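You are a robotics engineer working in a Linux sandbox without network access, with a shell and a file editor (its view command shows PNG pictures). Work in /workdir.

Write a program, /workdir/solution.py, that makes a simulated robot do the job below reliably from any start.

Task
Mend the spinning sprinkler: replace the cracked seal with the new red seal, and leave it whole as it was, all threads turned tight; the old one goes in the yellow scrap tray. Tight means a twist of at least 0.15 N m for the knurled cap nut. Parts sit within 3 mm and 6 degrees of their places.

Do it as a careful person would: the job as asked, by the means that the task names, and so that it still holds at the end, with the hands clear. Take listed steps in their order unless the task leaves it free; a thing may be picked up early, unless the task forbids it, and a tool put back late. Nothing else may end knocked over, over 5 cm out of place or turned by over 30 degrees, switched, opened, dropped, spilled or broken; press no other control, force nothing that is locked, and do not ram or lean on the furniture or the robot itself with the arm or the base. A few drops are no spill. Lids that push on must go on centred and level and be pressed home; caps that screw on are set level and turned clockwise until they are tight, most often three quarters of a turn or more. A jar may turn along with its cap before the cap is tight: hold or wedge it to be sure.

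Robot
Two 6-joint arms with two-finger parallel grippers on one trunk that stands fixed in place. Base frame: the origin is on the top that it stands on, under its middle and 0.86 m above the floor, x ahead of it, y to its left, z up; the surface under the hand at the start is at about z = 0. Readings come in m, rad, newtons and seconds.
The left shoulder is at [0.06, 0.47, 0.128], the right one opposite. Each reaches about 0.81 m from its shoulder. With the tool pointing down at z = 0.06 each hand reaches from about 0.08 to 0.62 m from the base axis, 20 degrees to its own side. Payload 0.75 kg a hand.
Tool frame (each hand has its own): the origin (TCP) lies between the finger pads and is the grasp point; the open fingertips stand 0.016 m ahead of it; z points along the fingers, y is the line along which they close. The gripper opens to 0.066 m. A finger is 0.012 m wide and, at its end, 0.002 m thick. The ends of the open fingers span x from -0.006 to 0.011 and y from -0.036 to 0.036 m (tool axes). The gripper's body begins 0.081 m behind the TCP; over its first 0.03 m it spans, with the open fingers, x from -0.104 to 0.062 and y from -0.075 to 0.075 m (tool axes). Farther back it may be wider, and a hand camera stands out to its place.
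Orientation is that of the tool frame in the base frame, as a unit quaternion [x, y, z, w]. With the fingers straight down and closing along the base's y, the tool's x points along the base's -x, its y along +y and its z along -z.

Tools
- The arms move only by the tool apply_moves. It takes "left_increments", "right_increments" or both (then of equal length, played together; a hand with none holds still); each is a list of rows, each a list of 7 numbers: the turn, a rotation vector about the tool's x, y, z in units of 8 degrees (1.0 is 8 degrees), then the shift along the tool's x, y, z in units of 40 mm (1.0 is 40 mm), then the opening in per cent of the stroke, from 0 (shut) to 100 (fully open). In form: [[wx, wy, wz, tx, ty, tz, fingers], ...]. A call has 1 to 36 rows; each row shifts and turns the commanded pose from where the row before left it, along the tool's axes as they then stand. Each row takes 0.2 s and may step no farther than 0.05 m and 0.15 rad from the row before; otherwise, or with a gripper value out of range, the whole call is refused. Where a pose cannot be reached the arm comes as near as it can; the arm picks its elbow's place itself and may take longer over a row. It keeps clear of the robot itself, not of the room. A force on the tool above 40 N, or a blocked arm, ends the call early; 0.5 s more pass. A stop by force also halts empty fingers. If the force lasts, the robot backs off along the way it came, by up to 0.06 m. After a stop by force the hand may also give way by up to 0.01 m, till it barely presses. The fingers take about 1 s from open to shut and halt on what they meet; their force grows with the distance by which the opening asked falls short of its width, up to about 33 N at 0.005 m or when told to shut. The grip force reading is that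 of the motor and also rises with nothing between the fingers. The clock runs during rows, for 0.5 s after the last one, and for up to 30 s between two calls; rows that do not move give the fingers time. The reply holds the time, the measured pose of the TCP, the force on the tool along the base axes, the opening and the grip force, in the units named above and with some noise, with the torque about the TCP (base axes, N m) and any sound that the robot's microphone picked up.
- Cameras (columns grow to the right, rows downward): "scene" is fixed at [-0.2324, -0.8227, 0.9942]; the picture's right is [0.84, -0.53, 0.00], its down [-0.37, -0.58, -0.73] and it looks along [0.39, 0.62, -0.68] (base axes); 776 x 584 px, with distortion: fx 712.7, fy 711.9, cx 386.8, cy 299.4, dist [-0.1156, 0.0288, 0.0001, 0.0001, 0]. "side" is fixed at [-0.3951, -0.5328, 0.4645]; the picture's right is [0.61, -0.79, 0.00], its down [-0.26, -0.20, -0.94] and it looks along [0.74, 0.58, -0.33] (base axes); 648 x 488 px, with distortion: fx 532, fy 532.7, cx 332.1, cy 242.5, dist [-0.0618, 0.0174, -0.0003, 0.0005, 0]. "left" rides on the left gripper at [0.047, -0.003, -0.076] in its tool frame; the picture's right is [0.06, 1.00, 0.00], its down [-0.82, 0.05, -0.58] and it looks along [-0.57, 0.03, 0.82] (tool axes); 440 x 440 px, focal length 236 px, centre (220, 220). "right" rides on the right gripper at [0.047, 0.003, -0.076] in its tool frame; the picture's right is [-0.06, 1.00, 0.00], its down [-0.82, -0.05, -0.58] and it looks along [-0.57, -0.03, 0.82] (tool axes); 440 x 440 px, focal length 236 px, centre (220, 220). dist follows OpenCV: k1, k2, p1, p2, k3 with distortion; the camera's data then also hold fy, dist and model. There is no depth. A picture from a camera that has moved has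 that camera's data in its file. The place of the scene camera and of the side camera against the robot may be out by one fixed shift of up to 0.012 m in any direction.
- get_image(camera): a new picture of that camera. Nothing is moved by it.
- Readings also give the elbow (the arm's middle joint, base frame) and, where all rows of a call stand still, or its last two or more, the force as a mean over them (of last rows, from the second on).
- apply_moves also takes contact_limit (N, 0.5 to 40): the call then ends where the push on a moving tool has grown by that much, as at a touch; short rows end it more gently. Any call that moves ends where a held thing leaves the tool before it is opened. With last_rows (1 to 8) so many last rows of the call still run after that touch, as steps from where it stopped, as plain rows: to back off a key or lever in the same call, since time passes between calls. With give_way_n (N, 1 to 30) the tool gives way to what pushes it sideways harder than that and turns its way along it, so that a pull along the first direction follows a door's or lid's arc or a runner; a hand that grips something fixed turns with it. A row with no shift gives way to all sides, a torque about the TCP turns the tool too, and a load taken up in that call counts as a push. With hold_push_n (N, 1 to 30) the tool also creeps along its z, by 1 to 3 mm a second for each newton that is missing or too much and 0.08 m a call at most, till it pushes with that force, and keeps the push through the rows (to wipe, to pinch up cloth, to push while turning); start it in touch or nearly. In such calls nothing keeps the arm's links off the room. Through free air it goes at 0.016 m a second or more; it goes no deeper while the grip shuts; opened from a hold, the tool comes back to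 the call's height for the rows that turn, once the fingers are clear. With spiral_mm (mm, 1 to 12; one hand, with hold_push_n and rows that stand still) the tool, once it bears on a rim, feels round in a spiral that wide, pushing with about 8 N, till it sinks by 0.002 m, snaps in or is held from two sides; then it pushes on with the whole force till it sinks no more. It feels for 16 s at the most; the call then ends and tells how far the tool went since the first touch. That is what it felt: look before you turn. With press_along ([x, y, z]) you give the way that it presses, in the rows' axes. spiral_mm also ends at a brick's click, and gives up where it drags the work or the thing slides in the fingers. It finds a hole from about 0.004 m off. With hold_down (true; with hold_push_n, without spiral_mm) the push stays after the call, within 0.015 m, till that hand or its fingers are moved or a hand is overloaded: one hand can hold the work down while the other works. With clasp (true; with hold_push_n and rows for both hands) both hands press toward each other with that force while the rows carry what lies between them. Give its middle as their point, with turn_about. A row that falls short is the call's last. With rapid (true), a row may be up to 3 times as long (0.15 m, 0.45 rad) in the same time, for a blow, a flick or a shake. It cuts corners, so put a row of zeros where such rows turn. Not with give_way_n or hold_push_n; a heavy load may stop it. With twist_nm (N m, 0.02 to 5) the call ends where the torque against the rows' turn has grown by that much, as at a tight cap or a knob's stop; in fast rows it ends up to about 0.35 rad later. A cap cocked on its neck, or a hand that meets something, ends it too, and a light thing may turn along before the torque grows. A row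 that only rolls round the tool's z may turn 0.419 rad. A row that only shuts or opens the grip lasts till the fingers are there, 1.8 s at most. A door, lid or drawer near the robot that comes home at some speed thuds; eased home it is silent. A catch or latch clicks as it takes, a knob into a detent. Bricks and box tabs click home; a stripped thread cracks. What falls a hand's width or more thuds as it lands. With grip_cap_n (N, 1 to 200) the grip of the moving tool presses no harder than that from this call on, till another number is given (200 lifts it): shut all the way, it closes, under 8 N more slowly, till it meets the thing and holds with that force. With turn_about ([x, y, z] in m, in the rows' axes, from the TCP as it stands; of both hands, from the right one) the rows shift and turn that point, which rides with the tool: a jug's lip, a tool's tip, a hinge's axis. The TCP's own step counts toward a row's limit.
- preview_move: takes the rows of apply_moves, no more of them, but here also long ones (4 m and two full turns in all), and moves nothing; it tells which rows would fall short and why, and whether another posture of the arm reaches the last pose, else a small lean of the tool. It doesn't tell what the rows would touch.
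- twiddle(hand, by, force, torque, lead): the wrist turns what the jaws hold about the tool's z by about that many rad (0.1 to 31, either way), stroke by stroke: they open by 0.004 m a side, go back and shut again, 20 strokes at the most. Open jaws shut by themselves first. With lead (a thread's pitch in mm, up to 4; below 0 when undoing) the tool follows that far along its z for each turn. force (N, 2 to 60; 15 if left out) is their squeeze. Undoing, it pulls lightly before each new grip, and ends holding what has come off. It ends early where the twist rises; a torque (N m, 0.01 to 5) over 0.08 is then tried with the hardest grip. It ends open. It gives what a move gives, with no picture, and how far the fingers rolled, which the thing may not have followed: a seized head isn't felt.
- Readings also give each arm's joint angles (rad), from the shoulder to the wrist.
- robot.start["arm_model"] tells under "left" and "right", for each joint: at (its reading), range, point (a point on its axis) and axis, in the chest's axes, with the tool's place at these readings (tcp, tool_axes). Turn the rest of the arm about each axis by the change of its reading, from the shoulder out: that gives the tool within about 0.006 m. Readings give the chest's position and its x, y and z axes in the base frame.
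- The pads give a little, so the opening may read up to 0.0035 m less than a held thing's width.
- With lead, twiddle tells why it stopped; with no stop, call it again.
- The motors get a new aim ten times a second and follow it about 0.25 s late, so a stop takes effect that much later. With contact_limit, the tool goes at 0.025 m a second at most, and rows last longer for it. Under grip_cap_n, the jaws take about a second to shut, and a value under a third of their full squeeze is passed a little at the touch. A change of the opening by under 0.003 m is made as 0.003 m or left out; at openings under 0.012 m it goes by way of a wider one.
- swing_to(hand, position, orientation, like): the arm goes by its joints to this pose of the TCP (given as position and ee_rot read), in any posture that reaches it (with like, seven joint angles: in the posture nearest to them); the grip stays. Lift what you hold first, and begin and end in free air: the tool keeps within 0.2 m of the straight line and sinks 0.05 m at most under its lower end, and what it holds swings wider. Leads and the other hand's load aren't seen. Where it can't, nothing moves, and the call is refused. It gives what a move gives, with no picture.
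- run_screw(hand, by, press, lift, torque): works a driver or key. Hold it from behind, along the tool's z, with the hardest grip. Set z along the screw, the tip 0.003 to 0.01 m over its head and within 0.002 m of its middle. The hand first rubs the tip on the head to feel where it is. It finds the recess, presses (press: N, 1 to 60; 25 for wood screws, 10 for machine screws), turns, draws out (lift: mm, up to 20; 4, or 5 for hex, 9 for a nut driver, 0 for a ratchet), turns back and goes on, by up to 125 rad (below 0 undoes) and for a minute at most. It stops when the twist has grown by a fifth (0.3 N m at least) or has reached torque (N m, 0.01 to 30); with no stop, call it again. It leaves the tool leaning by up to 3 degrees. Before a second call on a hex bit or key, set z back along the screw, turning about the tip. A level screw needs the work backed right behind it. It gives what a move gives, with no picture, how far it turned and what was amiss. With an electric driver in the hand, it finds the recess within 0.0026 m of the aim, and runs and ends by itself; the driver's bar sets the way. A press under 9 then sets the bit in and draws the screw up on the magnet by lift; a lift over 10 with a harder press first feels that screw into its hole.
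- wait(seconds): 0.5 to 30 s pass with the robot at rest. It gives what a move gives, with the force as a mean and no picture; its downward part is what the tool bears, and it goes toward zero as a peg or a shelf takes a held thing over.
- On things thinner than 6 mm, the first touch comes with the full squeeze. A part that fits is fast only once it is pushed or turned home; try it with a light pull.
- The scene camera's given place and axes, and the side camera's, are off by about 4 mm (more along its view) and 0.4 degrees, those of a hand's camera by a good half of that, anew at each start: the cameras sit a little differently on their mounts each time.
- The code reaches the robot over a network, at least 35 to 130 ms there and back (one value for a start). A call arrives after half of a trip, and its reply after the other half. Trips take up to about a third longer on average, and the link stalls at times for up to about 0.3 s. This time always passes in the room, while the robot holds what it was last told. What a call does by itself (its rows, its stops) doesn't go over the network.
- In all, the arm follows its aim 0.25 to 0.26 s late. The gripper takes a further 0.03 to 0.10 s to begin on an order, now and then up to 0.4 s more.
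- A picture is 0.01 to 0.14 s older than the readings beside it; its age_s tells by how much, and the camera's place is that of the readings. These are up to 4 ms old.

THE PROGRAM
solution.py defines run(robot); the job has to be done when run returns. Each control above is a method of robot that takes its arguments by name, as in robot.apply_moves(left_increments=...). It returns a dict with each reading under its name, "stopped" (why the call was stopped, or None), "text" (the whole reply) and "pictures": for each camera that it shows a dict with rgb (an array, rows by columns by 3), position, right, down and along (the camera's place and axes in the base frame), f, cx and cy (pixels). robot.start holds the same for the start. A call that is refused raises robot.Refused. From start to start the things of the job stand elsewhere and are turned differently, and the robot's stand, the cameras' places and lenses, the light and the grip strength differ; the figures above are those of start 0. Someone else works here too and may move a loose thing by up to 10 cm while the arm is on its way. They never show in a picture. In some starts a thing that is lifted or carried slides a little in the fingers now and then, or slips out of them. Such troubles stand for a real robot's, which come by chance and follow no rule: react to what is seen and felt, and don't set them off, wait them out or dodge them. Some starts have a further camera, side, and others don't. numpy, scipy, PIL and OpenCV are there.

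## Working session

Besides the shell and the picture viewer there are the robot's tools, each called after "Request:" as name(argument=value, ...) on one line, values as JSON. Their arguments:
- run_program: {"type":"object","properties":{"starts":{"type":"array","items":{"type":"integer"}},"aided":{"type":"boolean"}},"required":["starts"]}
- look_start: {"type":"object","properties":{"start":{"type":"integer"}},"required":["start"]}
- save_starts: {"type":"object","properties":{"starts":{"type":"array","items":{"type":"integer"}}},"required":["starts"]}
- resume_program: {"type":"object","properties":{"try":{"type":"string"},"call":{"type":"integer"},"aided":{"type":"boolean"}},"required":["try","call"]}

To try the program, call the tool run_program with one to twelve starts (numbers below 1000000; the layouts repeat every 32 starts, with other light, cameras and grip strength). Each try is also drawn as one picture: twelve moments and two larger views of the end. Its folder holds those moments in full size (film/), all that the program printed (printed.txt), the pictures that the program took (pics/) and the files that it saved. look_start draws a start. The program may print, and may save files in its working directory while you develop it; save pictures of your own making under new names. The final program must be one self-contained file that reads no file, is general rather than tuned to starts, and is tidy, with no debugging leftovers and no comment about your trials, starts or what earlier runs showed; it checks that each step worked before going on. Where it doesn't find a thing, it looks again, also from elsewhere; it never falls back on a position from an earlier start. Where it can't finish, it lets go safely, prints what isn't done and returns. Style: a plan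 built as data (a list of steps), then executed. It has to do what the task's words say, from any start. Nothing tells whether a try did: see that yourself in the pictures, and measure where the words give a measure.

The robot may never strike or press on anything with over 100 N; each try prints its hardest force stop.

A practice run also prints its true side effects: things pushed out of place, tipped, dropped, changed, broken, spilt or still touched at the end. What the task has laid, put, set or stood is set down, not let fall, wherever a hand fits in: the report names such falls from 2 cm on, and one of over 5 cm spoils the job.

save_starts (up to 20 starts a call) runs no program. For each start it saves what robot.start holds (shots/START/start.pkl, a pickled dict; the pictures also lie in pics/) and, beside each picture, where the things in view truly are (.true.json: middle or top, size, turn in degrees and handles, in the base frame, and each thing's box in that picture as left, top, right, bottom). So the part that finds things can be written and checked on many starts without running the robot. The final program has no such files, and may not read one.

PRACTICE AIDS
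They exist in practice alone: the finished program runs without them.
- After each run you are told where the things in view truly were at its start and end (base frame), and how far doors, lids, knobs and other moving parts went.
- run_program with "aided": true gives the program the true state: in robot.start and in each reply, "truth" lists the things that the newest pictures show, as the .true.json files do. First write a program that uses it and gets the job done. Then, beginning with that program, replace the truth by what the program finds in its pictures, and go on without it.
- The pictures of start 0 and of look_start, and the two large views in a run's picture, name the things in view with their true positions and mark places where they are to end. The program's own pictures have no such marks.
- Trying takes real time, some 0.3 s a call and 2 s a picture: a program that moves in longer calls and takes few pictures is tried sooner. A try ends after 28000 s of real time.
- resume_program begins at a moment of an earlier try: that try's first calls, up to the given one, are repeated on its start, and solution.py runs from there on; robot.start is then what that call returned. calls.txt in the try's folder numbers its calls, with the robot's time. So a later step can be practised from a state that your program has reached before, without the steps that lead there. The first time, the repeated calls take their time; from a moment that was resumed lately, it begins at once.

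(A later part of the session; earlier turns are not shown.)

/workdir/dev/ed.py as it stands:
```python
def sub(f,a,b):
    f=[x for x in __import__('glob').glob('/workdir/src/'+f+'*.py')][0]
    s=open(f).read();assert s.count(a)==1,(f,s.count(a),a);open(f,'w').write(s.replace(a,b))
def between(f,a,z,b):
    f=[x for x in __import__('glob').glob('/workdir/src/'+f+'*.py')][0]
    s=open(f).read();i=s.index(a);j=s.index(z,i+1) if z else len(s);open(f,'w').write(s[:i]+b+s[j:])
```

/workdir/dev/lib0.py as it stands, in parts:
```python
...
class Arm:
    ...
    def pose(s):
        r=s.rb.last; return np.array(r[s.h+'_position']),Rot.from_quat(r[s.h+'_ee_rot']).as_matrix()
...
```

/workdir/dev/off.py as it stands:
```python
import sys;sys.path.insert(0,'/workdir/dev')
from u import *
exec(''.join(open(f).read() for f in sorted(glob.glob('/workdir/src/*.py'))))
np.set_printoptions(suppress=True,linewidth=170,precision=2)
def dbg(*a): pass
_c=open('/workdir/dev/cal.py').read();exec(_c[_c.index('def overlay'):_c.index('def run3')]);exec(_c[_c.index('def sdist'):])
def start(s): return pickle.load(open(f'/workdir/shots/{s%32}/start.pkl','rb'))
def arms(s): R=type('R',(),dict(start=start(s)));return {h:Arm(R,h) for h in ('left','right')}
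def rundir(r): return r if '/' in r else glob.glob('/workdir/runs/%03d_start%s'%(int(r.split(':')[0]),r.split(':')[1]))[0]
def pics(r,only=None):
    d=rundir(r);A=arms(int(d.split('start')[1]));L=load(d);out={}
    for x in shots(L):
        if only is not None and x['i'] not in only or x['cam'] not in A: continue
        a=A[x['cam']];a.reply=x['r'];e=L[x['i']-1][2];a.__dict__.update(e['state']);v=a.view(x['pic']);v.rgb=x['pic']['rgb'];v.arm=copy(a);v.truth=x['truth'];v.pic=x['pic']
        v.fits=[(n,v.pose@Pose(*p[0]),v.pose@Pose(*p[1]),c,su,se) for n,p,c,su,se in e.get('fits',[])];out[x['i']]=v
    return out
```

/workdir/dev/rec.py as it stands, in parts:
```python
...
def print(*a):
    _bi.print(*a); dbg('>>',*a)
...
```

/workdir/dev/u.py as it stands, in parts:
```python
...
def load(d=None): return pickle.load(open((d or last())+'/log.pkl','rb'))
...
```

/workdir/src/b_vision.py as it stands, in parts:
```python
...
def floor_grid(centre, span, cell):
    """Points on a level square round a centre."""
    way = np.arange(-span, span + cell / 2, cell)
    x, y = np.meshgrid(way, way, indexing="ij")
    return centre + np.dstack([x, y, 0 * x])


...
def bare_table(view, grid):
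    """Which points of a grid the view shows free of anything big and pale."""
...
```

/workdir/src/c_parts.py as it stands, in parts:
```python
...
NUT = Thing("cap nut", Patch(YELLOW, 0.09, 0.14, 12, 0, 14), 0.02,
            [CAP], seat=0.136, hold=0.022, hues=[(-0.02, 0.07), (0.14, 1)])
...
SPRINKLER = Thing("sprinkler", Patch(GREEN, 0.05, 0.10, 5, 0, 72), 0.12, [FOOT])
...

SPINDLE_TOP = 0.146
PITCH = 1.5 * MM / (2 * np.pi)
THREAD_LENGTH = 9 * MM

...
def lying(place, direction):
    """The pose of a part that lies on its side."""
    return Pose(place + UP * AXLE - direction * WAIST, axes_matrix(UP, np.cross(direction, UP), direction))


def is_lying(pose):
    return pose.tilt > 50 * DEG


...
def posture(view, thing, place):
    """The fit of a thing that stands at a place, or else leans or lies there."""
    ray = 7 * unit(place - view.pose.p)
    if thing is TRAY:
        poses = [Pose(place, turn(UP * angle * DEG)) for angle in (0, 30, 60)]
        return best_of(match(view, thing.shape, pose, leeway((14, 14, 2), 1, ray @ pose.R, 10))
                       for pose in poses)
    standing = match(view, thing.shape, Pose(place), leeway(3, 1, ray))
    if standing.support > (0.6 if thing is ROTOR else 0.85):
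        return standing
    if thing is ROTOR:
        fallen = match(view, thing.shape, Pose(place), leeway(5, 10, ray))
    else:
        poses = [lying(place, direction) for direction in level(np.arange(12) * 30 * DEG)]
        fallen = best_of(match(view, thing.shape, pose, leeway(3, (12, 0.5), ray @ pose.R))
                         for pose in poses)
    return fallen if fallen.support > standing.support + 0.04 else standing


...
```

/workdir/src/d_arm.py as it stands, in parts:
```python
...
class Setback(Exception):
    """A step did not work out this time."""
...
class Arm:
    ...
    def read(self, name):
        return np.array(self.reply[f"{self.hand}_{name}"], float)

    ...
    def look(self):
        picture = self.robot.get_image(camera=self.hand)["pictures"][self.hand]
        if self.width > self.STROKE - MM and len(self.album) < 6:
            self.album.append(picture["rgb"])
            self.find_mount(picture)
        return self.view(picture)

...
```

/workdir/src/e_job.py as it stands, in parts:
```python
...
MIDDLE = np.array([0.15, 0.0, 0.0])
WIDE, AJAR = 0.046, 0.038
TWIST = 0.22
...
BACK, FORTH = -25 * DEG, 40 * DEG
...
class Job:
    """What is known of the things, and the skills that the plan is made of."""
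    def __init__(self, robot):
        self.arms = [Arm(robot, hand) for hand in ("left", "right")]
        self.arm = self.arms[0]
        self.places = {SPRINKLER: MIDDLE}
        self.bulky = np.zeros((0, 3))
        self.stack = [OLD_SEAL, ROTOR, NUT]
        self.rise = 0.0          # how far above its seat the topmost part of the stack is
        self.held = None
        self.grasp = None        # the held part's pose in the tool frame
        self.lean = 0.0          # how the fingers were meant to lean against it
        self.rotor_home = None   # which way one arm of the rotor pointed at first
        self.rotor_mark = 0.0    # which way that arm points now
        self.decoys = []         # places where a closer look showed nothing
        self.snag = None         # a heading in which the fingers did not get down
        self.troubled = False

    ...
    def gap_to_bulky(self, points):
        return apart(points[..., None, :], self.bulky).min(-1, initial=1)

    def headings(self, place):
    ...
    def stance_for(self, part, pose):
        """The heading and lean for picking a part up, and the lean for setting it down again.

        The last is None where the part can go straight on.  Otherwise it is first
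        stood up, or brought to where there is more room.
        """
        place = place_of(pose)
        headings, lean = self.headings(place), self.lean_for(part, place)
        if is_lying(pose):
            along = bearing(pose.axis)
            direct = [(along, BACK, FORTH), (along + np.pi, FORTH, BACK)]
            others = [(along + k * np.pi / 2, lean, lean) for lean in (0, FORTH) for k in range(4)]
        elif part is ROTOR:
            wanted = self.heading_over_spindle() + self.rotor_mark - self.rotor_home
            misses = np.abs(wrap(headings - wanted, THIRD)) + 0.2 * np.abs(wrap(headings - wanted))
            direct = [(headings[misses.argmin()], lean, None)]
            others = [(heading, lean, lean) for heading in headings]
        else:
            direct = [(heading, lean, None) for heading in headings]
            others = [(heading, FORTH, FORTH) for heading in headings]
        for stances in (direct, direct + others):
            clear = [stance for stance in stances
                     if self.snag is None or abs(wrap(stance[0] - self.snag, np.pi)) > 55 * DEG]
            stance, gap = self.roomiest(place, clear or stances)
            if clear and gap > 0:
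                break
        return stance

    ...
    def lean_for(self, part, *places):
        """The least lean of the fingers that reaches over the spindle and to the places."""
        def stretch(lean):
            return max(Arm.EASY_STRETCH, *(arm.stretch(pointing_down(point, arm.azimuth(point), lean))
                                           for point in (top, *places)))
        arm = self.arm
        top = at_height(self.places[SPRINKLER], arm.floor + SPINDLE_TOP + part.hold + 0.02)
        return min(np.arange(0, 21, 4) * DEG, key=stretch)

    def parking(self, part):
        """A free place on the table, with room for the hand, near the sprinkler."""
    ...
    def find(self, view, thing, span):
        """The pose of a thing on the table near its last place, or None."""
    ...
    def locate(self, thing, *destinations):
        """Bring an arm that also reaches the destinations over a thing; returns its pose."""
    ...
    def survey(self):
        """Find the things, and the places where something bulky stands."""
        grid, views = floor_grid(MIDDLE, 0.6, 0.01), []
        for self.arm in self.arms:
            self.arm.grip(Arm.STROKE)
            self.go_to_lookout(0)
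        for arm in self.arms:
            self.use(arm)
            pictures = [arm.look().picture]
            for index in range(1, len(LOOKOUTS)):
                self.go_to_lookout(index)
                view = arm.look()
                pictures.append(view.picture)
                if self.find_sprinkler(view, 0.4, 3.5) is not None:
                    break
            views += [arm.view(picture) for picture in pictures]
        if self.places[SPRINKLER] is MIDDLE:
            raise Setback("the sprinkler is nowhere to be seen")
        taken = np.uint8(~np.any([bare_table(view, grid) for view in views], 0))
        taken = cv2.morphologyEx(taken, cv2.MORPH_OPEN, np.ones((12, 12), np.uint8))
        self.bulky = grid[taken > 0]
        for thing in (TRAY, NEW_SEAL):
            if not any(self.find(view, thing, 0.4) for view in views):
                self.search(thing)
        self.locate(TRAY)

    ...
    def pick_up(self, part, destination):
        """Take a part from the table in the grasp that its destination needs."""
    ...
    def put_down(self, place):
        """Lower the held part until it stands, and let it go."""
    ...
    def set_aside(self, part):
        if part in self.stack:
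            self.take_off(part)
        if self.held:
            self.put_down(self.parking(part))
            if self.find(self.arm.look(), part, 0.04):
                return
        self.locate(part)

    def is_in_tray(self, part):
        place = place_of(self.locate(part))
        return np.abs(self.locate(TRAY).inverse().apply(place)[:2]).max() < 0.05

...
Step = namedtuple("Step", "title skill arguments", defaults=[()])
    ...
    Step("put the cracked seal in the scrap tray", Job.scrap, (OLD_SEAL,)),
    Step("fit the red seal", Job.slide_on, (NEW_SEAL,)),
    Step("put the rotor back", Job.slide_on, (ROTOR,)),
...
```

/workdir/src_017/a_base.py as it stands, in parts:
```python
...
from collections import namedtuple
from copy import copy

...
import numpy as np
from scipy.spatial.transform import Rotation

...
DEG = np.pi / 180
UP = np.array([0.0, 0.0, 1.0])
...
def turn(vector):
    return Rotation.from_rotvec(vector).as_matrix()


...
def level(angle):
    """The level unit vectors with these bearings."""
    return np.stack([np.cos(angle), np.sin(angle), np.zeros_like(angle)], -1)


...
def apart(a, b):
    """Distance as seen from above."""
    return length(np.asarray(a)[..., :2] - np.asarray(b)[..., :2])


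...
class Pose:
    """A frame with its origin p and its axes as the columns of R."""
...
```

View /workdir/runs/020_start6/film.png

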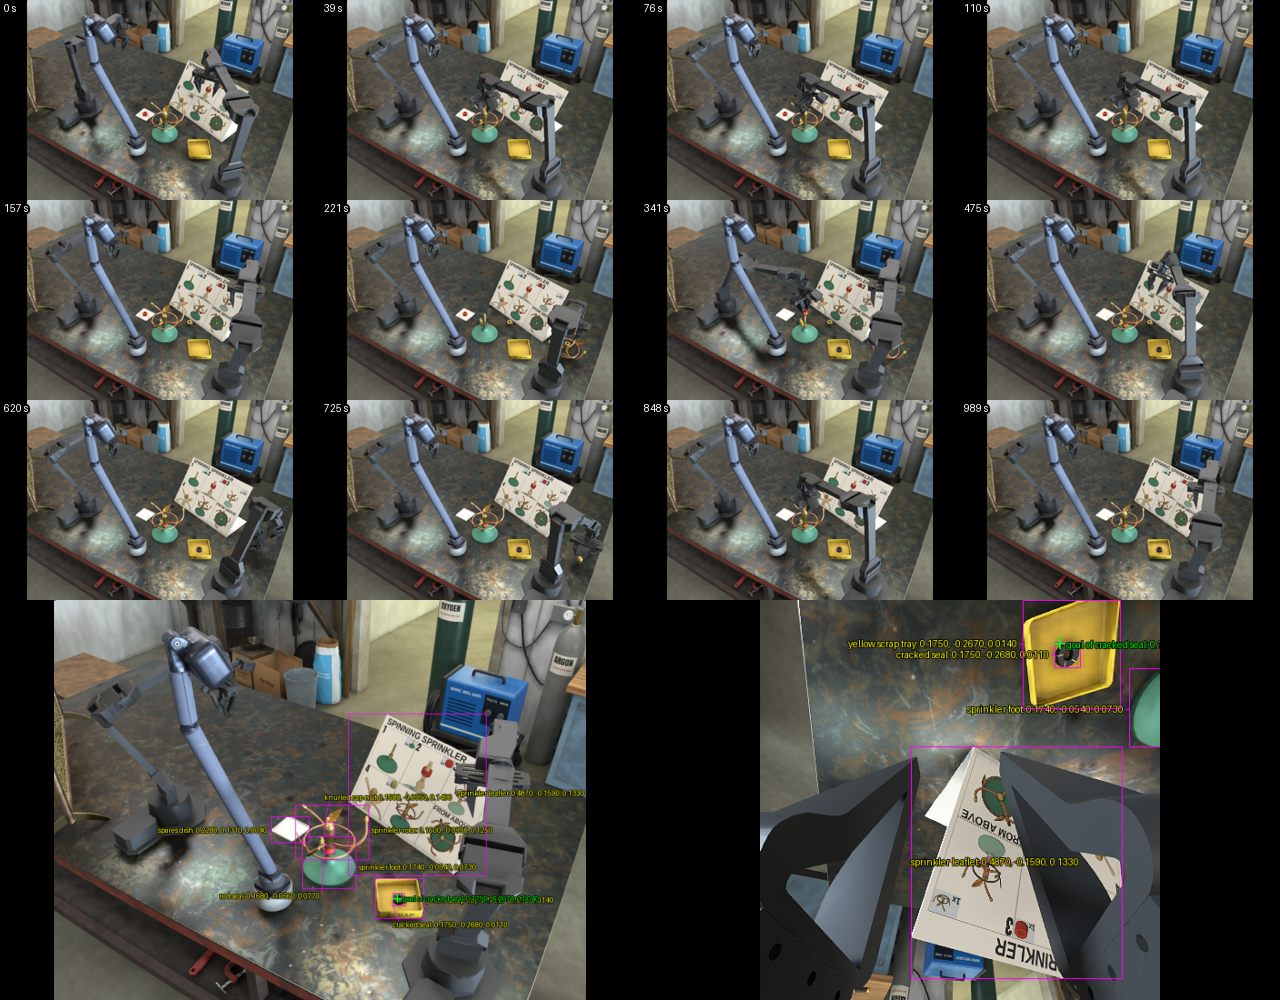

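```bash
cd /workdir && cat > /tmp/a.py <<'E'
exec(open('/workdir/dev/off.py').read())
import os
n=0
for d in sorted(glob.glob('runs/0*')):
    if not os.path.exists(d+'/dbg.txt'): continue
    n+=1
    if 'left the tool' not in open(d+'/dbg.txt').read(): continue
    L=load(d)
    for i,(nm,k,r) in enumerate(L):
        if nm=='apply_moves' and 'left the tool' in (r['stopped'] or ''):
            h='left' if 'left hand' in r['stopped'] else 'right'
            j=i
            while j>0 and not (L[j][0]=='apply_moves' and L[j][2][h+'_width']>0.034): j-=1
            p0=np.array(L[j][2][h+'_position']);p=np.array(r[h+'_position'])
            # which
            T=[t for t in L[j][2].get('truth') or [] if 'centre' in t and any(x in t['name'] for x in ('nut','seal','rotor'))]
            t=min(T,key=lambda t:np.linalg.norm(np.array(t['centre'])-p0+[0,0,.005])) if T else None
            later=[x for m in L[i+3:i+40] for x in (m[2].get('truth') or []) if t and x['name']==t['name'] and 'centre' in x][:1]
            print(d[5:],i+1,t and t['name'],np.round((p-p0)*1e3),[(np.round((np.array(x['centre'])-p)[:2]*1e3),round(x['centre'][2]*1e3),x['tilt']) for x in later])
print(n)
E
python3 /tmp/a.py; python3 dev/show.py 20:28:427 880 - raw
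```

```text
008_start0 108 sprinkler rotor [138. 159. 141.] [(array([11., 24.]), 163, 62)]
015_start5 253 sprinkler rotor [-0. -0. 30.] []
015_start8 93 knurled cap nut [ 3. -2. 19.] []
016_start14 249 sprinkler rotor [-0. -0. 30.] [(array([-6.,  7.]), 41, 0)]
016_start14 271 sprinkler rotor [ -2.  -1. 144.] [(array([-4.,  5.]), 41, 0)]
016_start7 248 sprinkler rotor [ -1.  -2. 175.] [(array([-12.,   3.]), 41, 0)]
016_start8 85 knurled cap nut [ 2. -1. 70.] [(array([ 129., -216.]), 13, 89)]
016_start8 108 sprinkler rotor [-0.  1. 69.] [(array([-5.,  0.]), 125, 0)]
016_start9 92 knurled cap nut [17. 10.  1.] [(array([-21., -11.]), 157, 0)]
017_start17 117 sprinkler rotor [-1. -1. 49.] [(array([-8.,  4.]), 125, 0)]
017_start17 378 knurled cap nut [ 0. -1. 31.] [(array([-10.,   5.]), 13, 0)]
017_start20 114 sprinkler rotor [-0. -1. 71.] [(array([-5.,  0.]), 125, 0)]
017_start21 233 sprinkler rotor [ -0.   2. 113.] [(array([ 5., -1.]), 41, 0)]
017_start21 317 knurled cap nut [ -1.  -1. 154.] [(array([-29., -22.]), 13, 90)]
017_start21 414 knurled cap nut [-0.  0. 31.] [(array([-44.,  23.]), 13, 90)]
018_start10 139 cracked seal [-1. -1. 30.] [(array([  2., -12.]), 77, 0)]
018_start8 117 sprinkler rotor [ 0.  1. 59.] [(array([-6., -1.]), 125, 0)]
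019_start29 349 knurled cap nut [-1. -2. 28.] [(array([  2., -11.]), 13, 0)]
019_start8 687 knurled cap nut [ 2.  1. 68.] [(array([ 63., 243.]), 13, 90)]
020_start27 87 knurled cap nut [ 1.  0. 23.] [(array([-88., 277.]), 13, 90)]
020_start6 83 knurled cap nut [-0.  1. 26.] [(array([150., -79.]), 14, 148)]
020_start6 144 cracked seal [-1. -2. 56.] [(array([ 4., -5.]), 77, 0)]
020_start6 486 knurled cap nut [-1.  1. 28.] [(array([-1., -1.]), 13, 0)]
66
```

View /workdir/v.png

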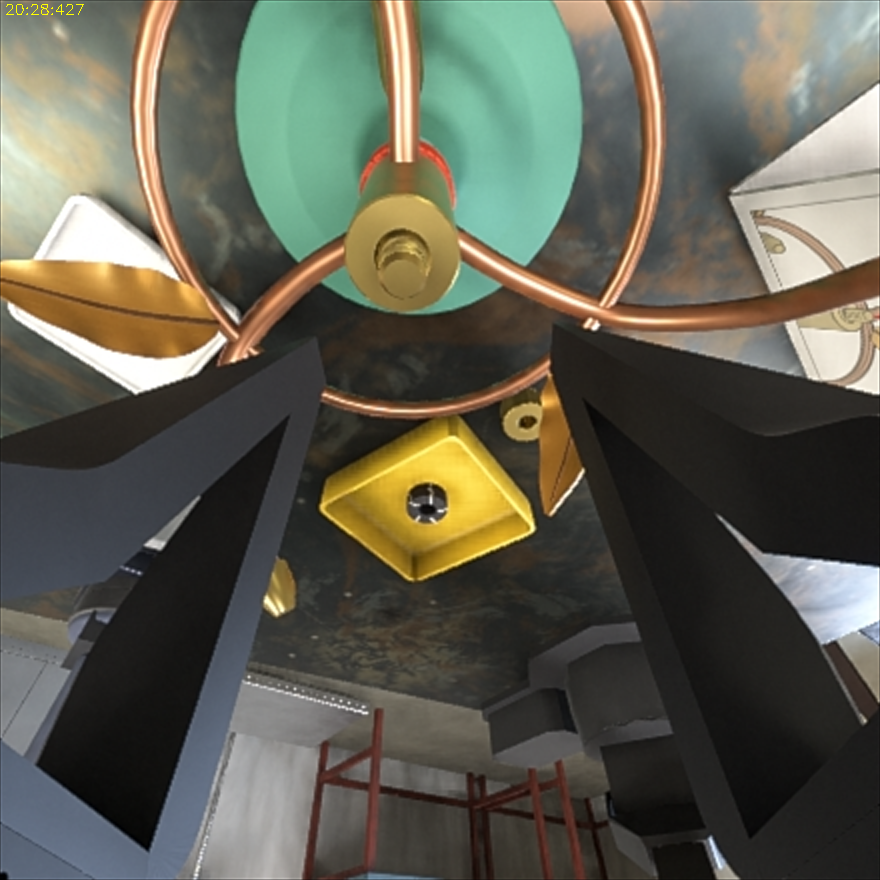

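```bash
cd /workdir && cat > /tmp/e.py <<'E'
exec(open('/workdir/dev/ed.py').read())
sub('e','''        self.bulky = np.zeros((0, 3))
''','''        self.clearance = np.ones(MAP.shape[:2])
''')
sub('e','''WIDE, AJAR =''','''MAP = floor_grid(MIDDLE, 0.6, 0.01)
WIDE, AJAR =''')
sub('e','''        return apart(points[..., None, :], self.bulky).min(-1, initial=1)
''','''        """How far points are from anything big and tall; below zero over it."""
        cells = np.rint((points - MAP[0, 0]) / 0.01).astype(int).clip(0, len(MAP) - 1)
        return self.clearance[cells[..., 0], cells[..., 1]]
''')
sub('e','''        grid, views = floor_grid(MIDDLE, 0.6, 0.01), []
''','''        views = []
''')
sub('e','bare_table(view, grid) for','bare_table(view, MAP) for')
sub('e','''        self.bulky = grid[taken > 0]
''','''        self.clearance = 0.01 * (distance_transform_edt(1 - taken) - distance_transform_edt(taken))
''')
sub('a','from scipy.spatial','from scipy.ndimage import distance_transform_edt\nfrom scipy.spatial')
sub('e','''            direct = [(along, BACK, FORTH), (along + np.pi, FORTH, BACK)]
''','''            direct = [stance for way in (headings if pose.tilt > 160 * DEG else [along])
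                      for stance in ((way, BACK, FORTH), (way + np.pi, FORTH, BACK))]
''')
sub('c','''        poses = [lying(place, direction) for direction in level(np.arange(12) * 30 * DEG)]
''','''        poses = [lying(place, direction) for direction in level(np.arange(12) * 30 * DEG)]
        if thing is NUT:
            poses.append(Pose(place + UP * NUT_HEIGHT, turn((np.pi, 0, 0))))
''')
sub('c','fallen.support > standing.support + 0.04','fallen.support > max(standing.support + 0.04, 0.54)')
sub('c','SPINDLE_TOP = 0.146\n','SPINDLE_TOP = 0.146\nNUT_HEIGHT = 0.026\n')
sub('c','stands at a place, or else leans or lies there','stands at a place, or else has fallen over there')
E
python3 /tmp/e.py; cat dev/inject.py inj.sh dev/rec.py build.sh
```

```text
# development only: lets parts go in mid-carry to exercise the recovery
_INJ=dict(left=None,todo=None)
_close=Job.close_on
def _close2(s,part):
    _close(s,part)
    key=part.name+('-off' if part in s.stack else '-on')
    _INJ['key']=key;_INJ['left']=_INJ['todo'].get(key)
Job.close_on=_close2
_ga=_Rec.__getattr__
def _ga2(s,name):
    f=_ga(s,name)
    if _INJ['todo'] is None:
        r=np.random.default_rng(int(abs(sum(s.start['left_position'])+sum(s.start['right_position']))*1e4)+SEED)
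        _INJ['todo']={k:r.uniform(0.04,0.35) for k in r.choice(KINDS,COUNT,replace=False)};dbg('INJECT',_INJ['todo'])
    if name!='apply_moves': return f
    def g(**k):
        n=[a for a in k if a.endswith('increments')][0];rows=k[n]
        if _INJ['left'] is not None and rows[0][6]==0:
            for i,row in enumerate(rows):
                _INJ['left']-=length(np.array(row[3:6]))*0.04*(len(rows)>5)
                if _INJ['left']<0:
                    _INJ['left']=None;_INJ['todo'].pop(_INJ['key'])
                    f(**{n:rows[:i+1]+[[0]*6+[50]]*2});r=dict(f(**{n:[[0]*7]*2}));r['stopped']='injected drop '+_INJ['key']+str(np.round(r[n.split('_')[0]+'_position'],2));return r
        elif rows[0][6]>0: _INJ['left']=None
        return f(**k)
    return g
_Rec.__getattr__=_ga2
#!/bin/sh
# inj.sh SEED COUNT kind,kind
cd /workdir; ./build.sh; echo "SEED=$1;COUNT=$2;KINDS='$3'.split(',')" >> solution.py; cat dev/inject.py >> solution.py


import pickle as _pk, builtins as _bi, traceback as _tb
np.set_printoptions(suppress=True,linewidth=200,precision=2)
_LOG=[];_SEEN={}
def dbg(*a):
    with open('dbg.txt','a') as f: _bi.print(f'[{len(_LOG)}]',*a,file=f)
def print(*a):
    _bi.print(*a); dbg('>>',*a)
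class _Rec:
    def __init__(s,robot): s.robot=robot; s.start=robot.start; s.Refused=robot.Refused
    def __getattr__(s,name):
        def f(**k):
            r=getattr(s.robot,name)(**k)
            _LOG.append((name,k,{a:(v if a!='pictures' else {c:dict(q) for c,q in v.items()}) for a,v in r.items()}))
            if name!='get_image':
                x=[l for l in r['text'].split('\n') if not l.startswith(('time_s','left_','right_','chest')) and 'allow a turn' not in l and l.strip()]
                if x: dbg('TEXT',x)
            return r
        return f
_look=Arm.look
def _look2(s):
    v=_look(s); _LOG[-1][2]['state']=dict(sag=s.sag.copy(),mount_error=s.mount_error.copy(),floor=s.floor)
    T=[(t['name'].split()[-2][:3]+t['name'].split()[-1][:3],*[round(c*1e3) for c in t['centre'][:2]],round(t['foot_top_z'][0]*1e3),round(t['yaw']),t['tilt']) for t in _LOG[-1][2].get('truth') or [] if 'centre' in t]
    N=[t for t in T if _SEEN.get(t[0])!=t];_SEEN.update({t[0]:t for t in T})
    if N: dbg('TRUE',*[' '.join(map(str,t))+' |' for t in N])
    return v
Arm.look=_look2
_fit=fit
def fit(view,shape,expected,cov,start=None):
    f=_fit(view,shape,expected,cov,start)
    if _LOG and not isinstance(shape[0],Finger):
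        cam=view.pose.inverse()
        _LOG[-1][2].setdefault('fits',[]).append(([next((k for k,v in globals().items() if v is p),'?') for p in shape],[((cam@q).p,(cam@q).R) for q in (expected,f.pose)],cov,f.support,f.seen))
    return f
_run=run
def run(robot):
    try: _run(_Rec(robot))
    except Exception: dbg(_tb.format_exc()); raise SystemExit('CRASH '+_tb.format_exc()[-120:])
    finally: _pk.dump(_LOG,open('log.pkl','wb'))
#!/bin/sh
# build.sh [final]
cd /workdir
if [ "$1" = final ]; then cat src/*.py | grep -v -E '^\s*dbg\(|# dbg$' > solution.py; else cat src/*.py dev/rec.py > solution.py; fi
python3 -c "import ast;ast.parse(open('solution.py').read())" && wc -l solution.py
```

```bash
cd /workdir && cat > /tmp/a.py <<'E'
import glob,json,numpy as np
for s in range(32):
    for f in glob.glob(f'shots/{s}/**/*scene.true.json',recursive=True)[:1]:
        t=json.load(open(f)); t=t if isinstance(t,list) else t['things']
        c=[x for x in t if 'foot' in x['name']][0]['centre']
        print(s,round(np.hypot(c[0]-.06,abs(c[1])+.47),3),end='; ')
E
python3 /tmp/a.py
cat > /tmp/e.py <<'E'
exec(open('/workdir/dev/ed.py').read())
sub('e','''    def is_in_tray(self, part):''','''    def stand_ready(self, part):
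        """See that a part stands clear of the sprinkler while there is room to get at it."""
        if not self.held:
            pose = self.locate(part)
            if is_lying(pose) or apart(pose.p, self.places[SPRINKLER]) < 0.18:
                self.pick_up(part, self.places[SPRINKLER])
        if self.held:
            self.set_aside(part)

    def is_in_tray(self, part):''')
sub('e','''    Step("fit the red seal"''','''    Step("have the cap nut ready", Job.stand_ready, (NUT,)),
    Step("fit the red seal"''')
sub('e','''        if self.held:
            self.put_down(self.parking(part))
            if self.find(self.arm.look(), part, 0.04):
                return
        self.locate(part)
''','''        if self.held:
            self.put_down(self.parking(part))
            if not self.find(self.arm.look(), part, 0.04):
                raise Setback(f"the {part.name} is not seen where it was set down")
        else:
            with suppress(Setback):  # It may lie hidden under the rotor, which comes off next.
                self.locate(part)
''')
sub('a','from copy import','from contextlib import suppress\nfrom copy import')
sub('e','np.arange(0, 21, 4)','np.arange(0, 25, 4)')
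E
python3 /tmp/e.py; ./inj.sh 1 1 "cap nut-off"
```

```text
0 0.543; 1 0.544; 2 0.524; 3 0.51; 4 0.576; 5 0.52; 6 0.535; 7 0.532; 8 0.585; 9 0.549; 10 0.57; 11 0.518; 12 0.581; 13 0.644; 14 0.529; 15 0.561; 16 0.528; 17 0.621; 18 0.517; 19 0.583; 20 0.499; 21 0.518; 22 0.52; 23 0.529; 24 0.584; 25 0.519; 26 0.531; 27 0.538; 28 0.543; 29 0.565; 30 0.564; 31 0.636; 1593 solution.py
```

Request:
run_program(starts=[28,30,1,2,3,4,5,7], aided=true)

```text
start 28: the program ran to its end; ended at 1386 s after 809 calls; force stops 0; side effects: none; picture: runs/021_start28/film.png
truly, at the start (base frame, m): sprinkler foot middle [0.324, 0.004, 0.073], turned -84.0 degrees; red seal middle [0.168, 0.079, 0.011], turned -100.0 degrees; sprinkler rotor middle [0.311, 0.004, 0.125], turned -84.0 degrees; knurled cap nut middle [0.319, 0.004, 0.149], turned -84.0 degrees; cracked seal middle [0.319, 0.004, 0.077], turned -84.0 degrees; yellow scrap tray top [0.152, -0.133, 0.004], turned -108.0 degrees; sprinkler leaflet middle [0.45, -0.346, 0.133], turned -100.0 degrees; yellow scrap tray middle [0.152, -0.133, 0.014], turned -108.0 degrees; spares dish middle [0.168, 0.079, 0.004], turned -100.0 degrees
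truly, at the end (base frame, m): sprinkler foot middle [0.322, 0.001, 0.073], turned -83.0 degrees; red seal middle [0.316, 0.0, 0.077], turned -97.0 degrees; sprinkler rotor middle [0.308, 0.001, 0.125], turned -84.0 degrees; knurled cap nut middle [0.316, 0.001, 0.149], turned -68.0 degrees; cracked seal middle [0.152, -0.13, 0.011], turned -70.0 degrees; yellow scrap tray top [0.152, -0.131, 0.004], turned -108.0 degrees; sprinkler leaflet middle [0.45, -0.346, 0.133], turned -100.0 degrees; yellow scrap tray middle [0.152, -0.131, 0.014], turned -108.0 degrees; spares dish middle [0.167, 0.079, 0.004], turned -100.0 degrees
unscrew the cap nut and set it aside: the right arm was stopped: injected drop cap nut-off[ 0.28 -0.09  0.24]
have the cap nut ready: the cap nut is nowhere to be seen
have the cap nut ready: the cap nut is no longer where it was
have the cap nut ready: the cap nut is nowhere to be seen
have the cap nut ready: the cap nut is no longer where it was
The sprinkler is mended.

start 30: the program ran to its end; ended at 780 s after 544 calls; force stops 0; side effects: none; picture: runs/021_start30/film.png
truly, at the start (base frame, m): sprinkler foot middle [0.353, 0.012, 0.073], turned -90.0 degrees; red seal middle [0.208, 0.163, 0.011], turned -79.0 degrees; sprinkler rotor middle [0.34, 0.013, 0.125], turned -90.0 degrees; knurled cap nut middle [0.348, 0.012, 0.149], turned -90.0 degrees; cracked seal middle [0.348, 0.012, 0.077], turned -90.0 degrees; yellow scrap tray top [0.112, -0.122, 0.004], turned -113.0 degrees; spares dish middle [0.208, 0.163, 0.004], turned -79.0 degrees; sprinkler leaflet middle [0.593, -0.263, 0.133], turned -95.0 degrees; yellow scrap tray middle [0.112, -0.122, 0.014], turned -113.0 degrees
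truly, at the end (base frame, m): sprinkler foot middle [0.351, 0.011, 0.073], turned -93.0 degrees; red seal middle [0.345, 0.011, 0.077], turned -71.0 degrees; sprinkler rotor middle [0.337, 0.013, 0.125], turned -93.0 degrees; knurled cap nut middle [0.345, 0.011, 0.149], turned -21.0 degrees; cracked seal middle [0.115, -0.122, 0.011], turned -66.0 degrees; yellow scrap tray top [0.112, -0.12, 0.004], turned -113.0 degrees; spares dish middle [0.206, 0.167, 0.004], turned -78.0 degrees; sprinkler leaflet middle [0.593, -0.263, 0.133], turned -95.0 degrees; yellow scrap tray middle [0.112, -0.12, 0.014], turned -113.0 degrees
unscrew the cap nut and set it aside: the right arm was stopped: injected drop cap nut-off[ 0.28 -0.04  0.24]
The sprinkler is mended.

start 1: the program ran to its end; ended at 523 s after 287 calls; force stops 0; side effects: none; picture: runs/021_start1/film.png
truly, at the start (base frame, m): sprinkler foot middle [0.204, -0.055, 0.073], turned -91.0 degrees; red seal middle [0.104, 0.095, 0.011], turned -83.0 degrees; sprinkler rotor middle [0.191, -0.053, 0.125], turned -91.0 degrees; knurled cap nut middle [0.199, -0.055, 0.149], turned -91.0 degrees; cracked seal middle [0.199, -0.055, 0.077], turned -91.0 degrees; yellow scrap tray top [0.204, -0.224, 0.004], turned -59.0 degrees; yellow scrap tray middle [0.204, -0.224, 0.014], turned -59.0 degrees; sprinkler leaflet middle [0.469, -0.332, 0.133], turned -75.0 degrees
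truly, at the end (base frame, m): sprinkler foot middle [0.204, -0.055, 0.073], turned -91.0 degrees; red seal middle [0.104, 0.095, 0.011], turned -83.0 degrees; sprinkler rotor middle [-0.008, -0.241, 0.041], turned 0.0 degrees; knurled cap nut middle [0.192, -0.27, 0.017], turned -113.0 degrees; cracked seal middle [0.206, -0.226, 0.011], turned -95.0 degrees; yellow scrap tray top [0.206, -0.228, 0.004], turned -59.0 degrees; sprinkler leaflet middle [0.469, -0.332, 0.133], turned -75.0 degrees; yellow scrap tray middle [0.206, -0.228, 0.014], turned -59.0 degrees
unscrew the cap nut and set it aside: the right arm was stopped: injected drop cap nut-off[ 0.22 -0.16  0.24]
have the cap nut ready: the cap nut is no longer where it was
have the cap nut ready: the cap nut is no longer where it was
have the cap nut ready: the cap nut is no longer where it was
have the cap nut ready: the cap nut is no longer where it was
have the cap nut ready: the cap nut is no longer where it was
have the cap nut ready: the cap nut is no longer where it was
Not done: have the cap nut ready; fit the red seal; put the rotor back; turn the rotor as it was; screw the cap nut tight; look the sprinkler over

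start 2: the program ran to its end; ended at 624 s after 429 calls; force stops 0; side effects: none; picture: runs/021_start2/film.png
truly, at the start (base frame, m): sprinkler foot middle [0.144, -0.047, 0.073], turned -84.0 degrees; red seal middle [0.208, 0.166, 0.011], turned -78.0 degrees; sprinkler rotor middle [0.13, -0.047, 0.125], turned -84.0 degrees; knurled cap nut middle [0.138, -0.047, 0.149], turned -84.0 degrees; cracked seal middle [0.138, -0.047, 0.077], turned -84.0 degrees; yellow scrap tray top [0.258, -0.253, 0.004], turned -93.0 degrees; sprinkler leaflet middle [0.441, -0.157, 0.133], turned -92.0 degrees; yellow scrap tray middle [0.258, -0.253, 0.014], turned -93.0 degrees
truly, at the end (base frame, m): sprinkler foot middle [0.144, -0.047, 0.073], turned -84.0 degrees; red seal middle [0.138, -0.047, 0.077], turned -73.0 degrees; sprinkler rotor middle [0.13, -0.046, 0.125], turned -83.0 degrees; knurled cap nut middle [0.138, -0.047, 0.149], turned 14.0 degrees; cracked seal middle [0.255, -0.247, 0.011], turned -20.0 degrees; yellow scrap tray top [0.258, -0.253, 0.004], turned -93.0 degrees; yellow scrap tray middle [0.258, -0.253, 0.014], turned -93.0 degrees; sprinkler leaflet middle [0.441, -0.157, 0.133], turned -92.0 degrees; spares dish middle [0.208, 0.166, 0.004], turned -78.0 degrees
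unscrew the cap nut and set it aside: the right arm was stopped: injected drop cap nut-off[ 0.13 -0.2   0.24]
The sprinkler is mended.

start 3: the program ran to its end; ended at 618 s after 416 calls; force stops 0; side effects: none; picture: runs/021_start3/film.png
truly, at the start (base frame, m): sprinkler foot middle [0.192, -0.023, 0.073], turned -94.0 degrees; red seal middle [0.154, 0.151, 0.011], turned -106.0 degrees; sprinkler rotor middle [0.178, -0.02, 0.125], turned -94.0 degrees; knurled cap nut middle [0.186, -0.022, 0.149], turned -94.0 degrees; cracked seal middle [0.186, -0.022, 0.077], turned -94.0 degrees; yellow scrap tray top [0.222, -0.249, 0.004], turned -109.0 degrees; sprinkler leaflet middle [0.464, -0.111, 0.133], turned -84.0 degrees; yellow scrap tray middle [0.222, -0.249, 0.014], turned -109.0 degrees; spares dish middle [0.154, 0.151, 0.004], turned -106.0 degrees
truly, at the end (base frame, m): sprinkler foot middle [0.192, -0.024, 0.073], turned -95.0 degrees; red seal middle [0.187, -0.024, 0.077], turned -101.0 degrees; sprinkler rotor middle [0.178, -0.021, 0.125], turned -94.0 degrees; knurled cap nut middle [0.186, -0.023, 0.149], turned -179.0 degrees; cracked seal middle [0.215, -0.247, 0.011], turned -97.0 degrees; yellow scrap tray top [0.222, -0.249, 0.004], turned -109.0 degrees; yellow scrap tray middle [0.222, -0.249, 0.014], turned -109.0 degrees; spares dish middle [0.154, 0.151, 0.004], turned -106.0 degrees; sprinkler leaflet middle [0.464, -0.111, 0.133], turned -84.0 degrees
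unscrew the cap nut and set it aside: the right arm was stopped: injected drop cap nut-off[ 0.03 -0.23  0.2 ]
The sprinkler is mended.

start 4: the program ran to its end; ended at 1051 s after 595 calls; force stops 0; side effects: none; picture: runs/021_start4/film.png
truly, at the start (base frame, m): sprinkler foot middle [0.33, -0.039, 0.073], turned -105.0 degrees; red seal middle [0.145, 0.05, 0.011], turned -116.0 degrees; sprinkler rotor middle [0.318, -0.034, 0.125], turned -105.0 degrees; knurled cap nut middle [0.325, -0.037, 0.149], turned -105.0 degrees; cracked seal middle [0.325, -0.037, 0.077], turned -105.0 degrees; yellow scrap tray top [0.229, -0.224, 0.004], turned -116.0 degrees; yellow scrap tray middle [0.229, -0.224, 0.014], turned -116.0 degrees; spares dish middle [0.145, 0.05, 0.004], turned -116.0 degrees; sprinkler leaflet middle [0.611, -0.139, 0.133], turned -91.0 degrees
truly, at the end (base frame, m): sprinkler foot middle [0.331, -0.039, 0.073], turned -105.0 degrees; red seal middle [0.145, 0.05, 0.011], turned -116.0 degrees; sprinkler rotor middle [-0.01, -0.237, 0.041], turned -51.0 degrees; knurled cap nut middle [0.181, -0.463, 0.014], turned -4.0 degrees; cracked seal middle [0.227, -0.222, 0.011], turned -100.0 degrees; yellow scrap tray top [0.229, -0.224, 0.004], turned -116.0 degrees; yellow scrap tray middle [0.229, -0.224, 0.014], turned -116.0 degrees
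unscrew the cap nut and set it aside: the right arm was stopped: injected drop cap nut-off[ 0.34 -0.29  0.24]
have the cap nut ready: the cap nut is nowhere to be seen
have the cap nut ready: the cap nut is nowhere to be seen
have the cap nut ready: the cap nut is nowhere to be seen
have the cap nut ready: the cap nut is nowhere to be seen
have the cap nut ready: the cap nut is nowhere to be seen
have the cap nut ready: the cap nut is nowhere to be seen
Not done: have the cap nut ready; fit the red seal; put the rotor back; turn the rotor as it was; screw the cap nut tight; look the sprinkler over

start 5: the program ran to its end; ended at 669 s after 453 calls; force stops 0; side effects: none; picture: runs/021_start5/film.png
truly, at the start (base frame, m): sprinkler foot middle [0.172, -0.038, 0.073], turned -81.0 degrees; red seal middle [0.154, 0.169, 0.011], turned -70.0 degrees; sprinkler rotor middle [0.159, -0.038, 0.125], turned -81.0 degrees; knurled cap nut middle [0.167, -0.039, 0.149], turned -81.0 degrees; cracked seal middle [0.167, -0.039, 0.077], turned -81.0 degrees; yellow scrap tray top [0.16, -0.2, 0.004], turned -92.0 degrees; sprinkler leaflet middle [0.502, -0.149, 0.133], turned -111.0 degrees; yellow scrap tray middle [0.16, -0.2, 0.014], turned -92.0 degrees; spares dish middle [0.154, 0.169, 0.004], turned -70.0 degrees
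truly, at the end (base frame, m): sprinkler foot middle [0.172, -0.037, 0.073], turned -81.0 degrees; red seal middle [0.167, -0.038, 0.077], turned -52.0 degrees; sprinkler rotor middle [0.159, -0.038, 0.125], turned -80.0 degrees; knurled cap nut middle [0.167, -0.038, 0.149], turned 87.0 degrees; cracked seal middle [0.16, -0.195, 0.011], turned -87.0 degrees; yellow scrap tray top [0.16, -0.2, 0.004], turned -92.0 degrees; yellow scrap tray middle [0.16, -0.2, 0.014], turned -92.0 degrees; spares dish middle [0.154, 0.169, 0.004], turned -70.0 degrees; sprinkler leaflet middle [0.502, -0.149, 0.133], turned -111.0 degrees
unscrew the cap nut and set it aside: the right arm was stopped: injected drop cap nut-off[ 0.02 -0.2   0.24]
The sprinkler is mended.

start 7: the program ran to its end; ended at 434 s after 255 calls; force stops 0; side effects: none; picture: runs/021_start7/film.png
truly, at the start (base frame, m): sprinkler foot middle [0.193, -0.045, 0.073], turned -81.0 degrees; red seal middle [0.191, 0.155, 0.011], turned -55.0 degrees; sprinkler rotor middle [0.18, -0.046, 0.125], turned -81.0 degrees; knurled cap nut middle [0.188, -0.046, 0.149], turned -81.0 degrees; cracked seal middle [0.188, -0.046, 0.077], turned -81.0 degrees; yellow scrap tray top [0.227, -0.238, 0.004], turned -74.0 degrees; sprinkler leaflet middle [0.459, -0.275, 0.133], turned -84.0 degrees; yellow scrap tray middle [0.227, -0.238, 0.014], turned -74.0 degrees; spares dish middle [0.191, 0.155, 0.004], turned -55.0 degrees
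truly, at the end (base frame, m): sprinkler foot middle [0.191, -0.045, 0.073], turned -79.0 degrees; red seal middle [0.191, 0.155, 0.011], turned -55.0 degrees; sprinkler rotor middle [-0.023, -0.21, 0.041], turned 5.0 degrees; knurled cap nut middle [0.17, -0.212, 0.018], turned 106.0 degrees; cracked seal middle [0.203, -0.245, 0.011], turned -95.0 degrees; yellow scrap tray top [0.204, -0.245, 0.004], turned -88.0 degrees; sprinkler leaflet middle [0.459, -0.275, 0.133], turned -84.0 degrees; yellow scrap tray middle [0.204, -0.245, 0.014], turned -88.0 degrees; spares dish middle [0.191, 0.155, 0.004], turned -55.0 degrees
unscrew the cap nut and set it aside: the right arm was stopped: injected drop cap nut-off[ 0.25 -0.29  0.24]
have the cap nut ready: the cap nut is no longer where it was
have the cap nut ready: the cap nut is no longer where it was
have the cap nut ready: the cap nut is no longer where it was
have the cap nut ready: the cap nut is no longer where it was
have the cap nut ready: the cap nut is no longer where it was
have the cap nut ready: the cap nut is no longer where it was
Not done: have the cap nut ready; fit the red seal; put the rotor back; turn the rotor as it was; screw the cap nut tight; look the sprinkler over
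```

```bash
cd /workdir && for s in 28 1 7; do echo == $s; grep -v "stops so far\|creep\|free\|stroke\|on spindle\|sight\|lined\|held\|parking" runs/021_start$s/dbg.txt | awk '/injected/{f=1} /fit the red/{f=0} f' | grep "cap nut\|capnut\|stance" | grep -v "None None" | cut -c1-170 | head -42; done; for s in 30 2 3 5; do echo == $s; awk '/injected/{f=1} /fit the red/{f=0} f' runs/021_start$s/dbg.txt | grep -o "capnut[^|]*" ; done
```

```text
== 28
[95] >> unscrew the cap nut and set it aside: the right arm was stopped: injected drop cap nut-off[ 0.28 -0.09  0.24]
[95] ===== unscrew the cap nut and set it aside 158.7
[102] TRUE sprrot 307 2 83 -81 1 | capnut 277 -79 118 -53 70 |
[110] find cap nut [0.65] [393.87 157.43  -0.49] [57.17 -3.73]
[116] find cap nut [0.65] [ 355.86 -230.19   -8.46] [-50.23  27.56]
[126] find cap nut [0.67] [286.5  146.6    5.82] [-0.    6.99]
[134] find cap nut [0.75] [ 345.85 -167.56   -8.69] [-0.03 -0.01]
[151] TRUE sprrot 305 3 155 -81 1 | capnut 275 -78 190 -54 70 |
[151] stance [0. 8.] 0.122
[167] TRUE sprrot 258 255 -28 -64 15 | capnut 253 168 14 -45 75 |
[184] stance [ 0. 12.] 0.061
[187] stance [ 0. 12.] 0.061
[189] stance [ 0. 12.] 0.061
[210] ===== have the cap nut ready 345.0
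[222] find cap nut [0.65] [270.54 174.82   2.61] [0.   6.22]
[265] >> have the cap nut ready: the cap nut is nowhere to be seen
[265] ===== have the cap nut ready 462.6
[271] find cap nut [0.48] [247.23 149.98   3.88] [ 0.07 -0.07]
[273] find cap nut [0.48] [248.9  149.47   2.78] [ 0.02 -0.02]
[274] stance [ 0.  8. nan] 0.06
[277] >> have the cap nut ready: the cap nut is no longer where it was
[277] ===== have the cap nut ready 481.5
[310] find cap nut [0.62] [ 108.6  -168.59   -3.26] [26.59 50.75]
[322] find cap nut [0.65] [270.39 175.12   2.48] [0.01 5.89]
[326] find cap nut [0.45] [246.48 152.73   7.47] [ 0.01 -3.59]
[357] find cap nut [0.6] [271.23 175.18   2.27] [0.   7.42]
[399] >> have the cap nut ready: the cap nut is nowhere to be seen
[399] ===== have the cap nut ready 743.5
[405] find cap nut [0.48] [246.92 150.32   3.95] [ 0.08 -0.08]
[436] find cap nut [0.6] [270.35 174.77   2.54] [0.01 4.44]
[440] find cap nut [0.45] [246.55 152.62   7.18] [ 0.01 -3.42]
[441] stance [202.  40. -25.] 0.047
[444] >> have the cap nut ready: the cap nut is no longer where it was
[444] ===== have the cap nut ready 837.4
[456] find cap nut [0.62] [245.95 154.93   3.19] [ 35.11 -45.28]
[458] find cap nut [0.48] [247.6  151.24   7.09] [ 0.01 -5.35]
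[460] find cap nut [0.48] [248.72 149.98   2.88] [ 0.01 -0.04]
[461] stance [ 0.  8. nan] 0.061
[464] find cap nut [0.5] [251.12 158.03  24.43] [-48.37 -30.7 ]
[464] stance [-89.09 -25.    40.  ] 0.079
[466] find cap nut [0.48] [245.72 152.54  23.72] [-51.9  -24.28]
[466] stance [-95.26 -25.    40.  ] 0.09
== 1
[81] >> unscrew the cap nut and set it aside: the right arm was stopped: injected drop cap nut-off[ 0.22 -0.16  0.24]
[81] ===== unscrew the cap nut and set it aside 130.4
[88] TRUE sprrot 190 -54 84 -83 0 | capnut 190 -270 4 -112 89 | crasea 198 -55 70 -83 0 | scrtra 204 -227 0 -59 0 |
[94] find cap nut [0.8] [252.93  69.04   3.19] [47.29 32.35]
[97] find cap nut [0.48] [253.83 -27.28  -5.26] [57.24  2.43]
[104] find cap nut [0.75] [118.61  96.56   1.31] [-47.9  -31.44]
[117] find cap nut [0.65] [ 147.36 -208.87   -3.04] [ -0.75 -57.29]
[130] stance [48.  0.] 0.04
[158] stance [0. 0.] 0.045
[161] stance [0. 0.] 0.05
[163] stance [0. 0.] 0.049
[182] TRUE capnut 192 -270 4 -113 89 | crasea 206 -226 4 -95 0 | scrtra 206 -228 0 -59 0 |
[184] ===== have the cap nut ready 300.2
[203] find cap nut [0.65] [  -3.14 -224.15    2.56] [ 56.38 -10.23]
[205] find cap nut [0.57] [  -9.17 -218.05    4.69] [-24.63 -51.73]
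[207] find cap nut [0.54] [ -10.4  -219.75    5.86] [ -5.23 -57.06]
[208] stance [-200.93  -25.     40.  ] -0.996
[208] stance [-110.93    0.      0.  ] 0.047
[211] >> have the cap nut ready: the cap nut is no longer where it was
[211] ===== have the cap nut ready 351.9
[218] find cap nut [0.58] [ -10.18 -219.91    5.06] [ -5.92 -56.99]
[220] find cap nut [0.5] [ -10.65 -219.46    4.97] [ -3.96 -57.16]
[221] stance [-199.69  -25.     40.  ] -0.996
[221] stance [-109.69    0.      0.  ] 0.04
[224] >> have the cap nut ready: the cap nut is no longer where it was
[224] ===== have the cap nut ready 380.1
[231] find cap nut [0.54] [ -10.19 -219.52    4.6 ] [ -3.7  -57.18]
[233] find cap nut [0.58] [ -10.32 -219.77    5.96] [ -6.08 -56.97]
[234] stance [-201.78  -25.     40.  ] -0.996
[234] stance [-111.78    0.      0.  ] 0.047
[237] >> have the cap nut ready: the cap nut is no longer where it was
[237] ===== have the cap nut ready 406.8
[244] find cap nut [0.61] [ -10.05 -219.98    5.78] [ -7.68 -56.78]
[246] find cap nut [0.58] [ -10.37 -219.72    4.75] [ -7.62 -56.79]
[247] stance [-203.34  -25.     40.  ] -1.0
[247] stance [-113.34    0.      0.  ] 0.047
[250] find cap nut [0.49] [  -1.71 -230.07   17.15] [-21.69 -53.03]
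[250] stance [-216.66  -25.     40.  ] 0.0
[250] stance [-126.66    0.      0.  ] 0.044
[252] >> have the cap nut ready: the cap nut is no longer where it was
[252] ===== have the cap nut ready 439.7
[259] find cap nut [0.53] [ -11.3  -217.56    2.62] [ -3.41 -57.19]
== 7
[96] >> unscrew the cap nut and set it aside: the right arm was stopped: injected drop cap nut-off[ 0.25 -0.29  0.24]
[96] ===== unscrew the cap nut and set it aside 155.9
[103] TRUE capnut 170 -212 -2 106 148 | scrtra 204 -245 0 -88 0 |
[106] find cap nut [0.62] [ 161.07 -200.07   -1.  ] [  0.71 -57.29]
[108] find cap nut [0.56] [ 164.47 -206.7     1.02] [-0.04 -0.01]
[119] stance [50.  0.] 0.04
[149] stance [0. 0.] 0.05
[152] stance [0. 0.] 0.07
[154] stance [0. 0.] 0.07
[173] ===== have the cap nut ready 274.4
[175] find cap nut [0.56] [ 163.6  -207.87    0.38] [-0.05  0.01]
[177] find cap nut [0.6] [ 163.81 -207.65   -0.3 ] [-0.07 -0.02]
[178] stance [ 0.  0. nan] 0.038
[181] >> have the cap nut ready: the cap nut is no longer where it was
[181] ===== have the cap nut ready 286.5
[188] find cap nut [0.52] [ 163.83 -207.4    -0.19] [-0.03 -0.02]
[190] find cap nut [0.56] [ 164.43 -207.27   -0.05] [-0.06 -0.01]
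[191] stance [ 0.  0. nan] 0.038
[194] >> have the cap nut ready: the cap nut is no longer where it was
[194] ===== have the cap nut ready 308.6
[201] find cap nut [0.56] [ 163.99 -208.01    0.44] [-0.06  0.01]
[203] find cap nut [0.56] [ 163.95 -207.35   -0.71] [-0.06 -0.02]
[204] stance [ 0.  0. nan] 0.038
[207] find cap nut [0.56] [ 164.22 -209.28    1.48] [57.29 -0.31]
[207] stance [-68.53 -25.    40.  ] 0.061
[209] >> have the cap nut ready: the cap nut is no longer where it was
[209] ===== have the cap nut ready 336.4
[216] find cap nut [0.56] [ 163.81 -207.41   -0.36] [-0.06 -0.02]
[218] find cap nut [0.58] [ 167.94 -209.72    0.01] [-53.41  20.74]
[219] stance [ 91.29 -25.    40.  ] 0.056
[222] find cap nut [0.54] [ 165.05 -222.64    9.89] [57.24 -2.5 ]
[222] stance [-69.51 -25.    40.  ] 0.07
[224] >> have the cap nut ready: the cap nut is no longer where it was
[224] ===== have the cap nut ready 373.6
[231] find cap nut [0.62] [ 163.86 -206.42   -0.51] [-0.04 -0.03]
[233] find cap nut [0.56] [ 163.94 -208.09   -0.09] [-0.04 -0.02]
[234] stance [ 0.  0. nan] 0.039
[237] >> have the cap nut ready: the cap nut is no longer where it was
[237] ===== have the cap nut ready 398.7
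[244] find cap nut [0.56] [ 163.68 -207.49   -0.01] [-0.05 -0.01]
[246] find cap nut [0.56] [ 163.75 -207.59   -0.13] [-0.06 -0.01]
[247] stance [ 0.  0. nan] 0.038
== 30
capnut 200 194 -3 33 118 
capnut 88 224 0 -53 0 
capnut 88 224 29 -52 0 
capnut 83 209 0 -53 0 
== 2
capnut 137 -198 0 147 0 
capnut 136 -199 29 147 0 
capnut 134 -257 0 145 0 
== 3
capnut 47 -230 0 156 0 
== 5
capnut 20 -188 0 -121 0 
```

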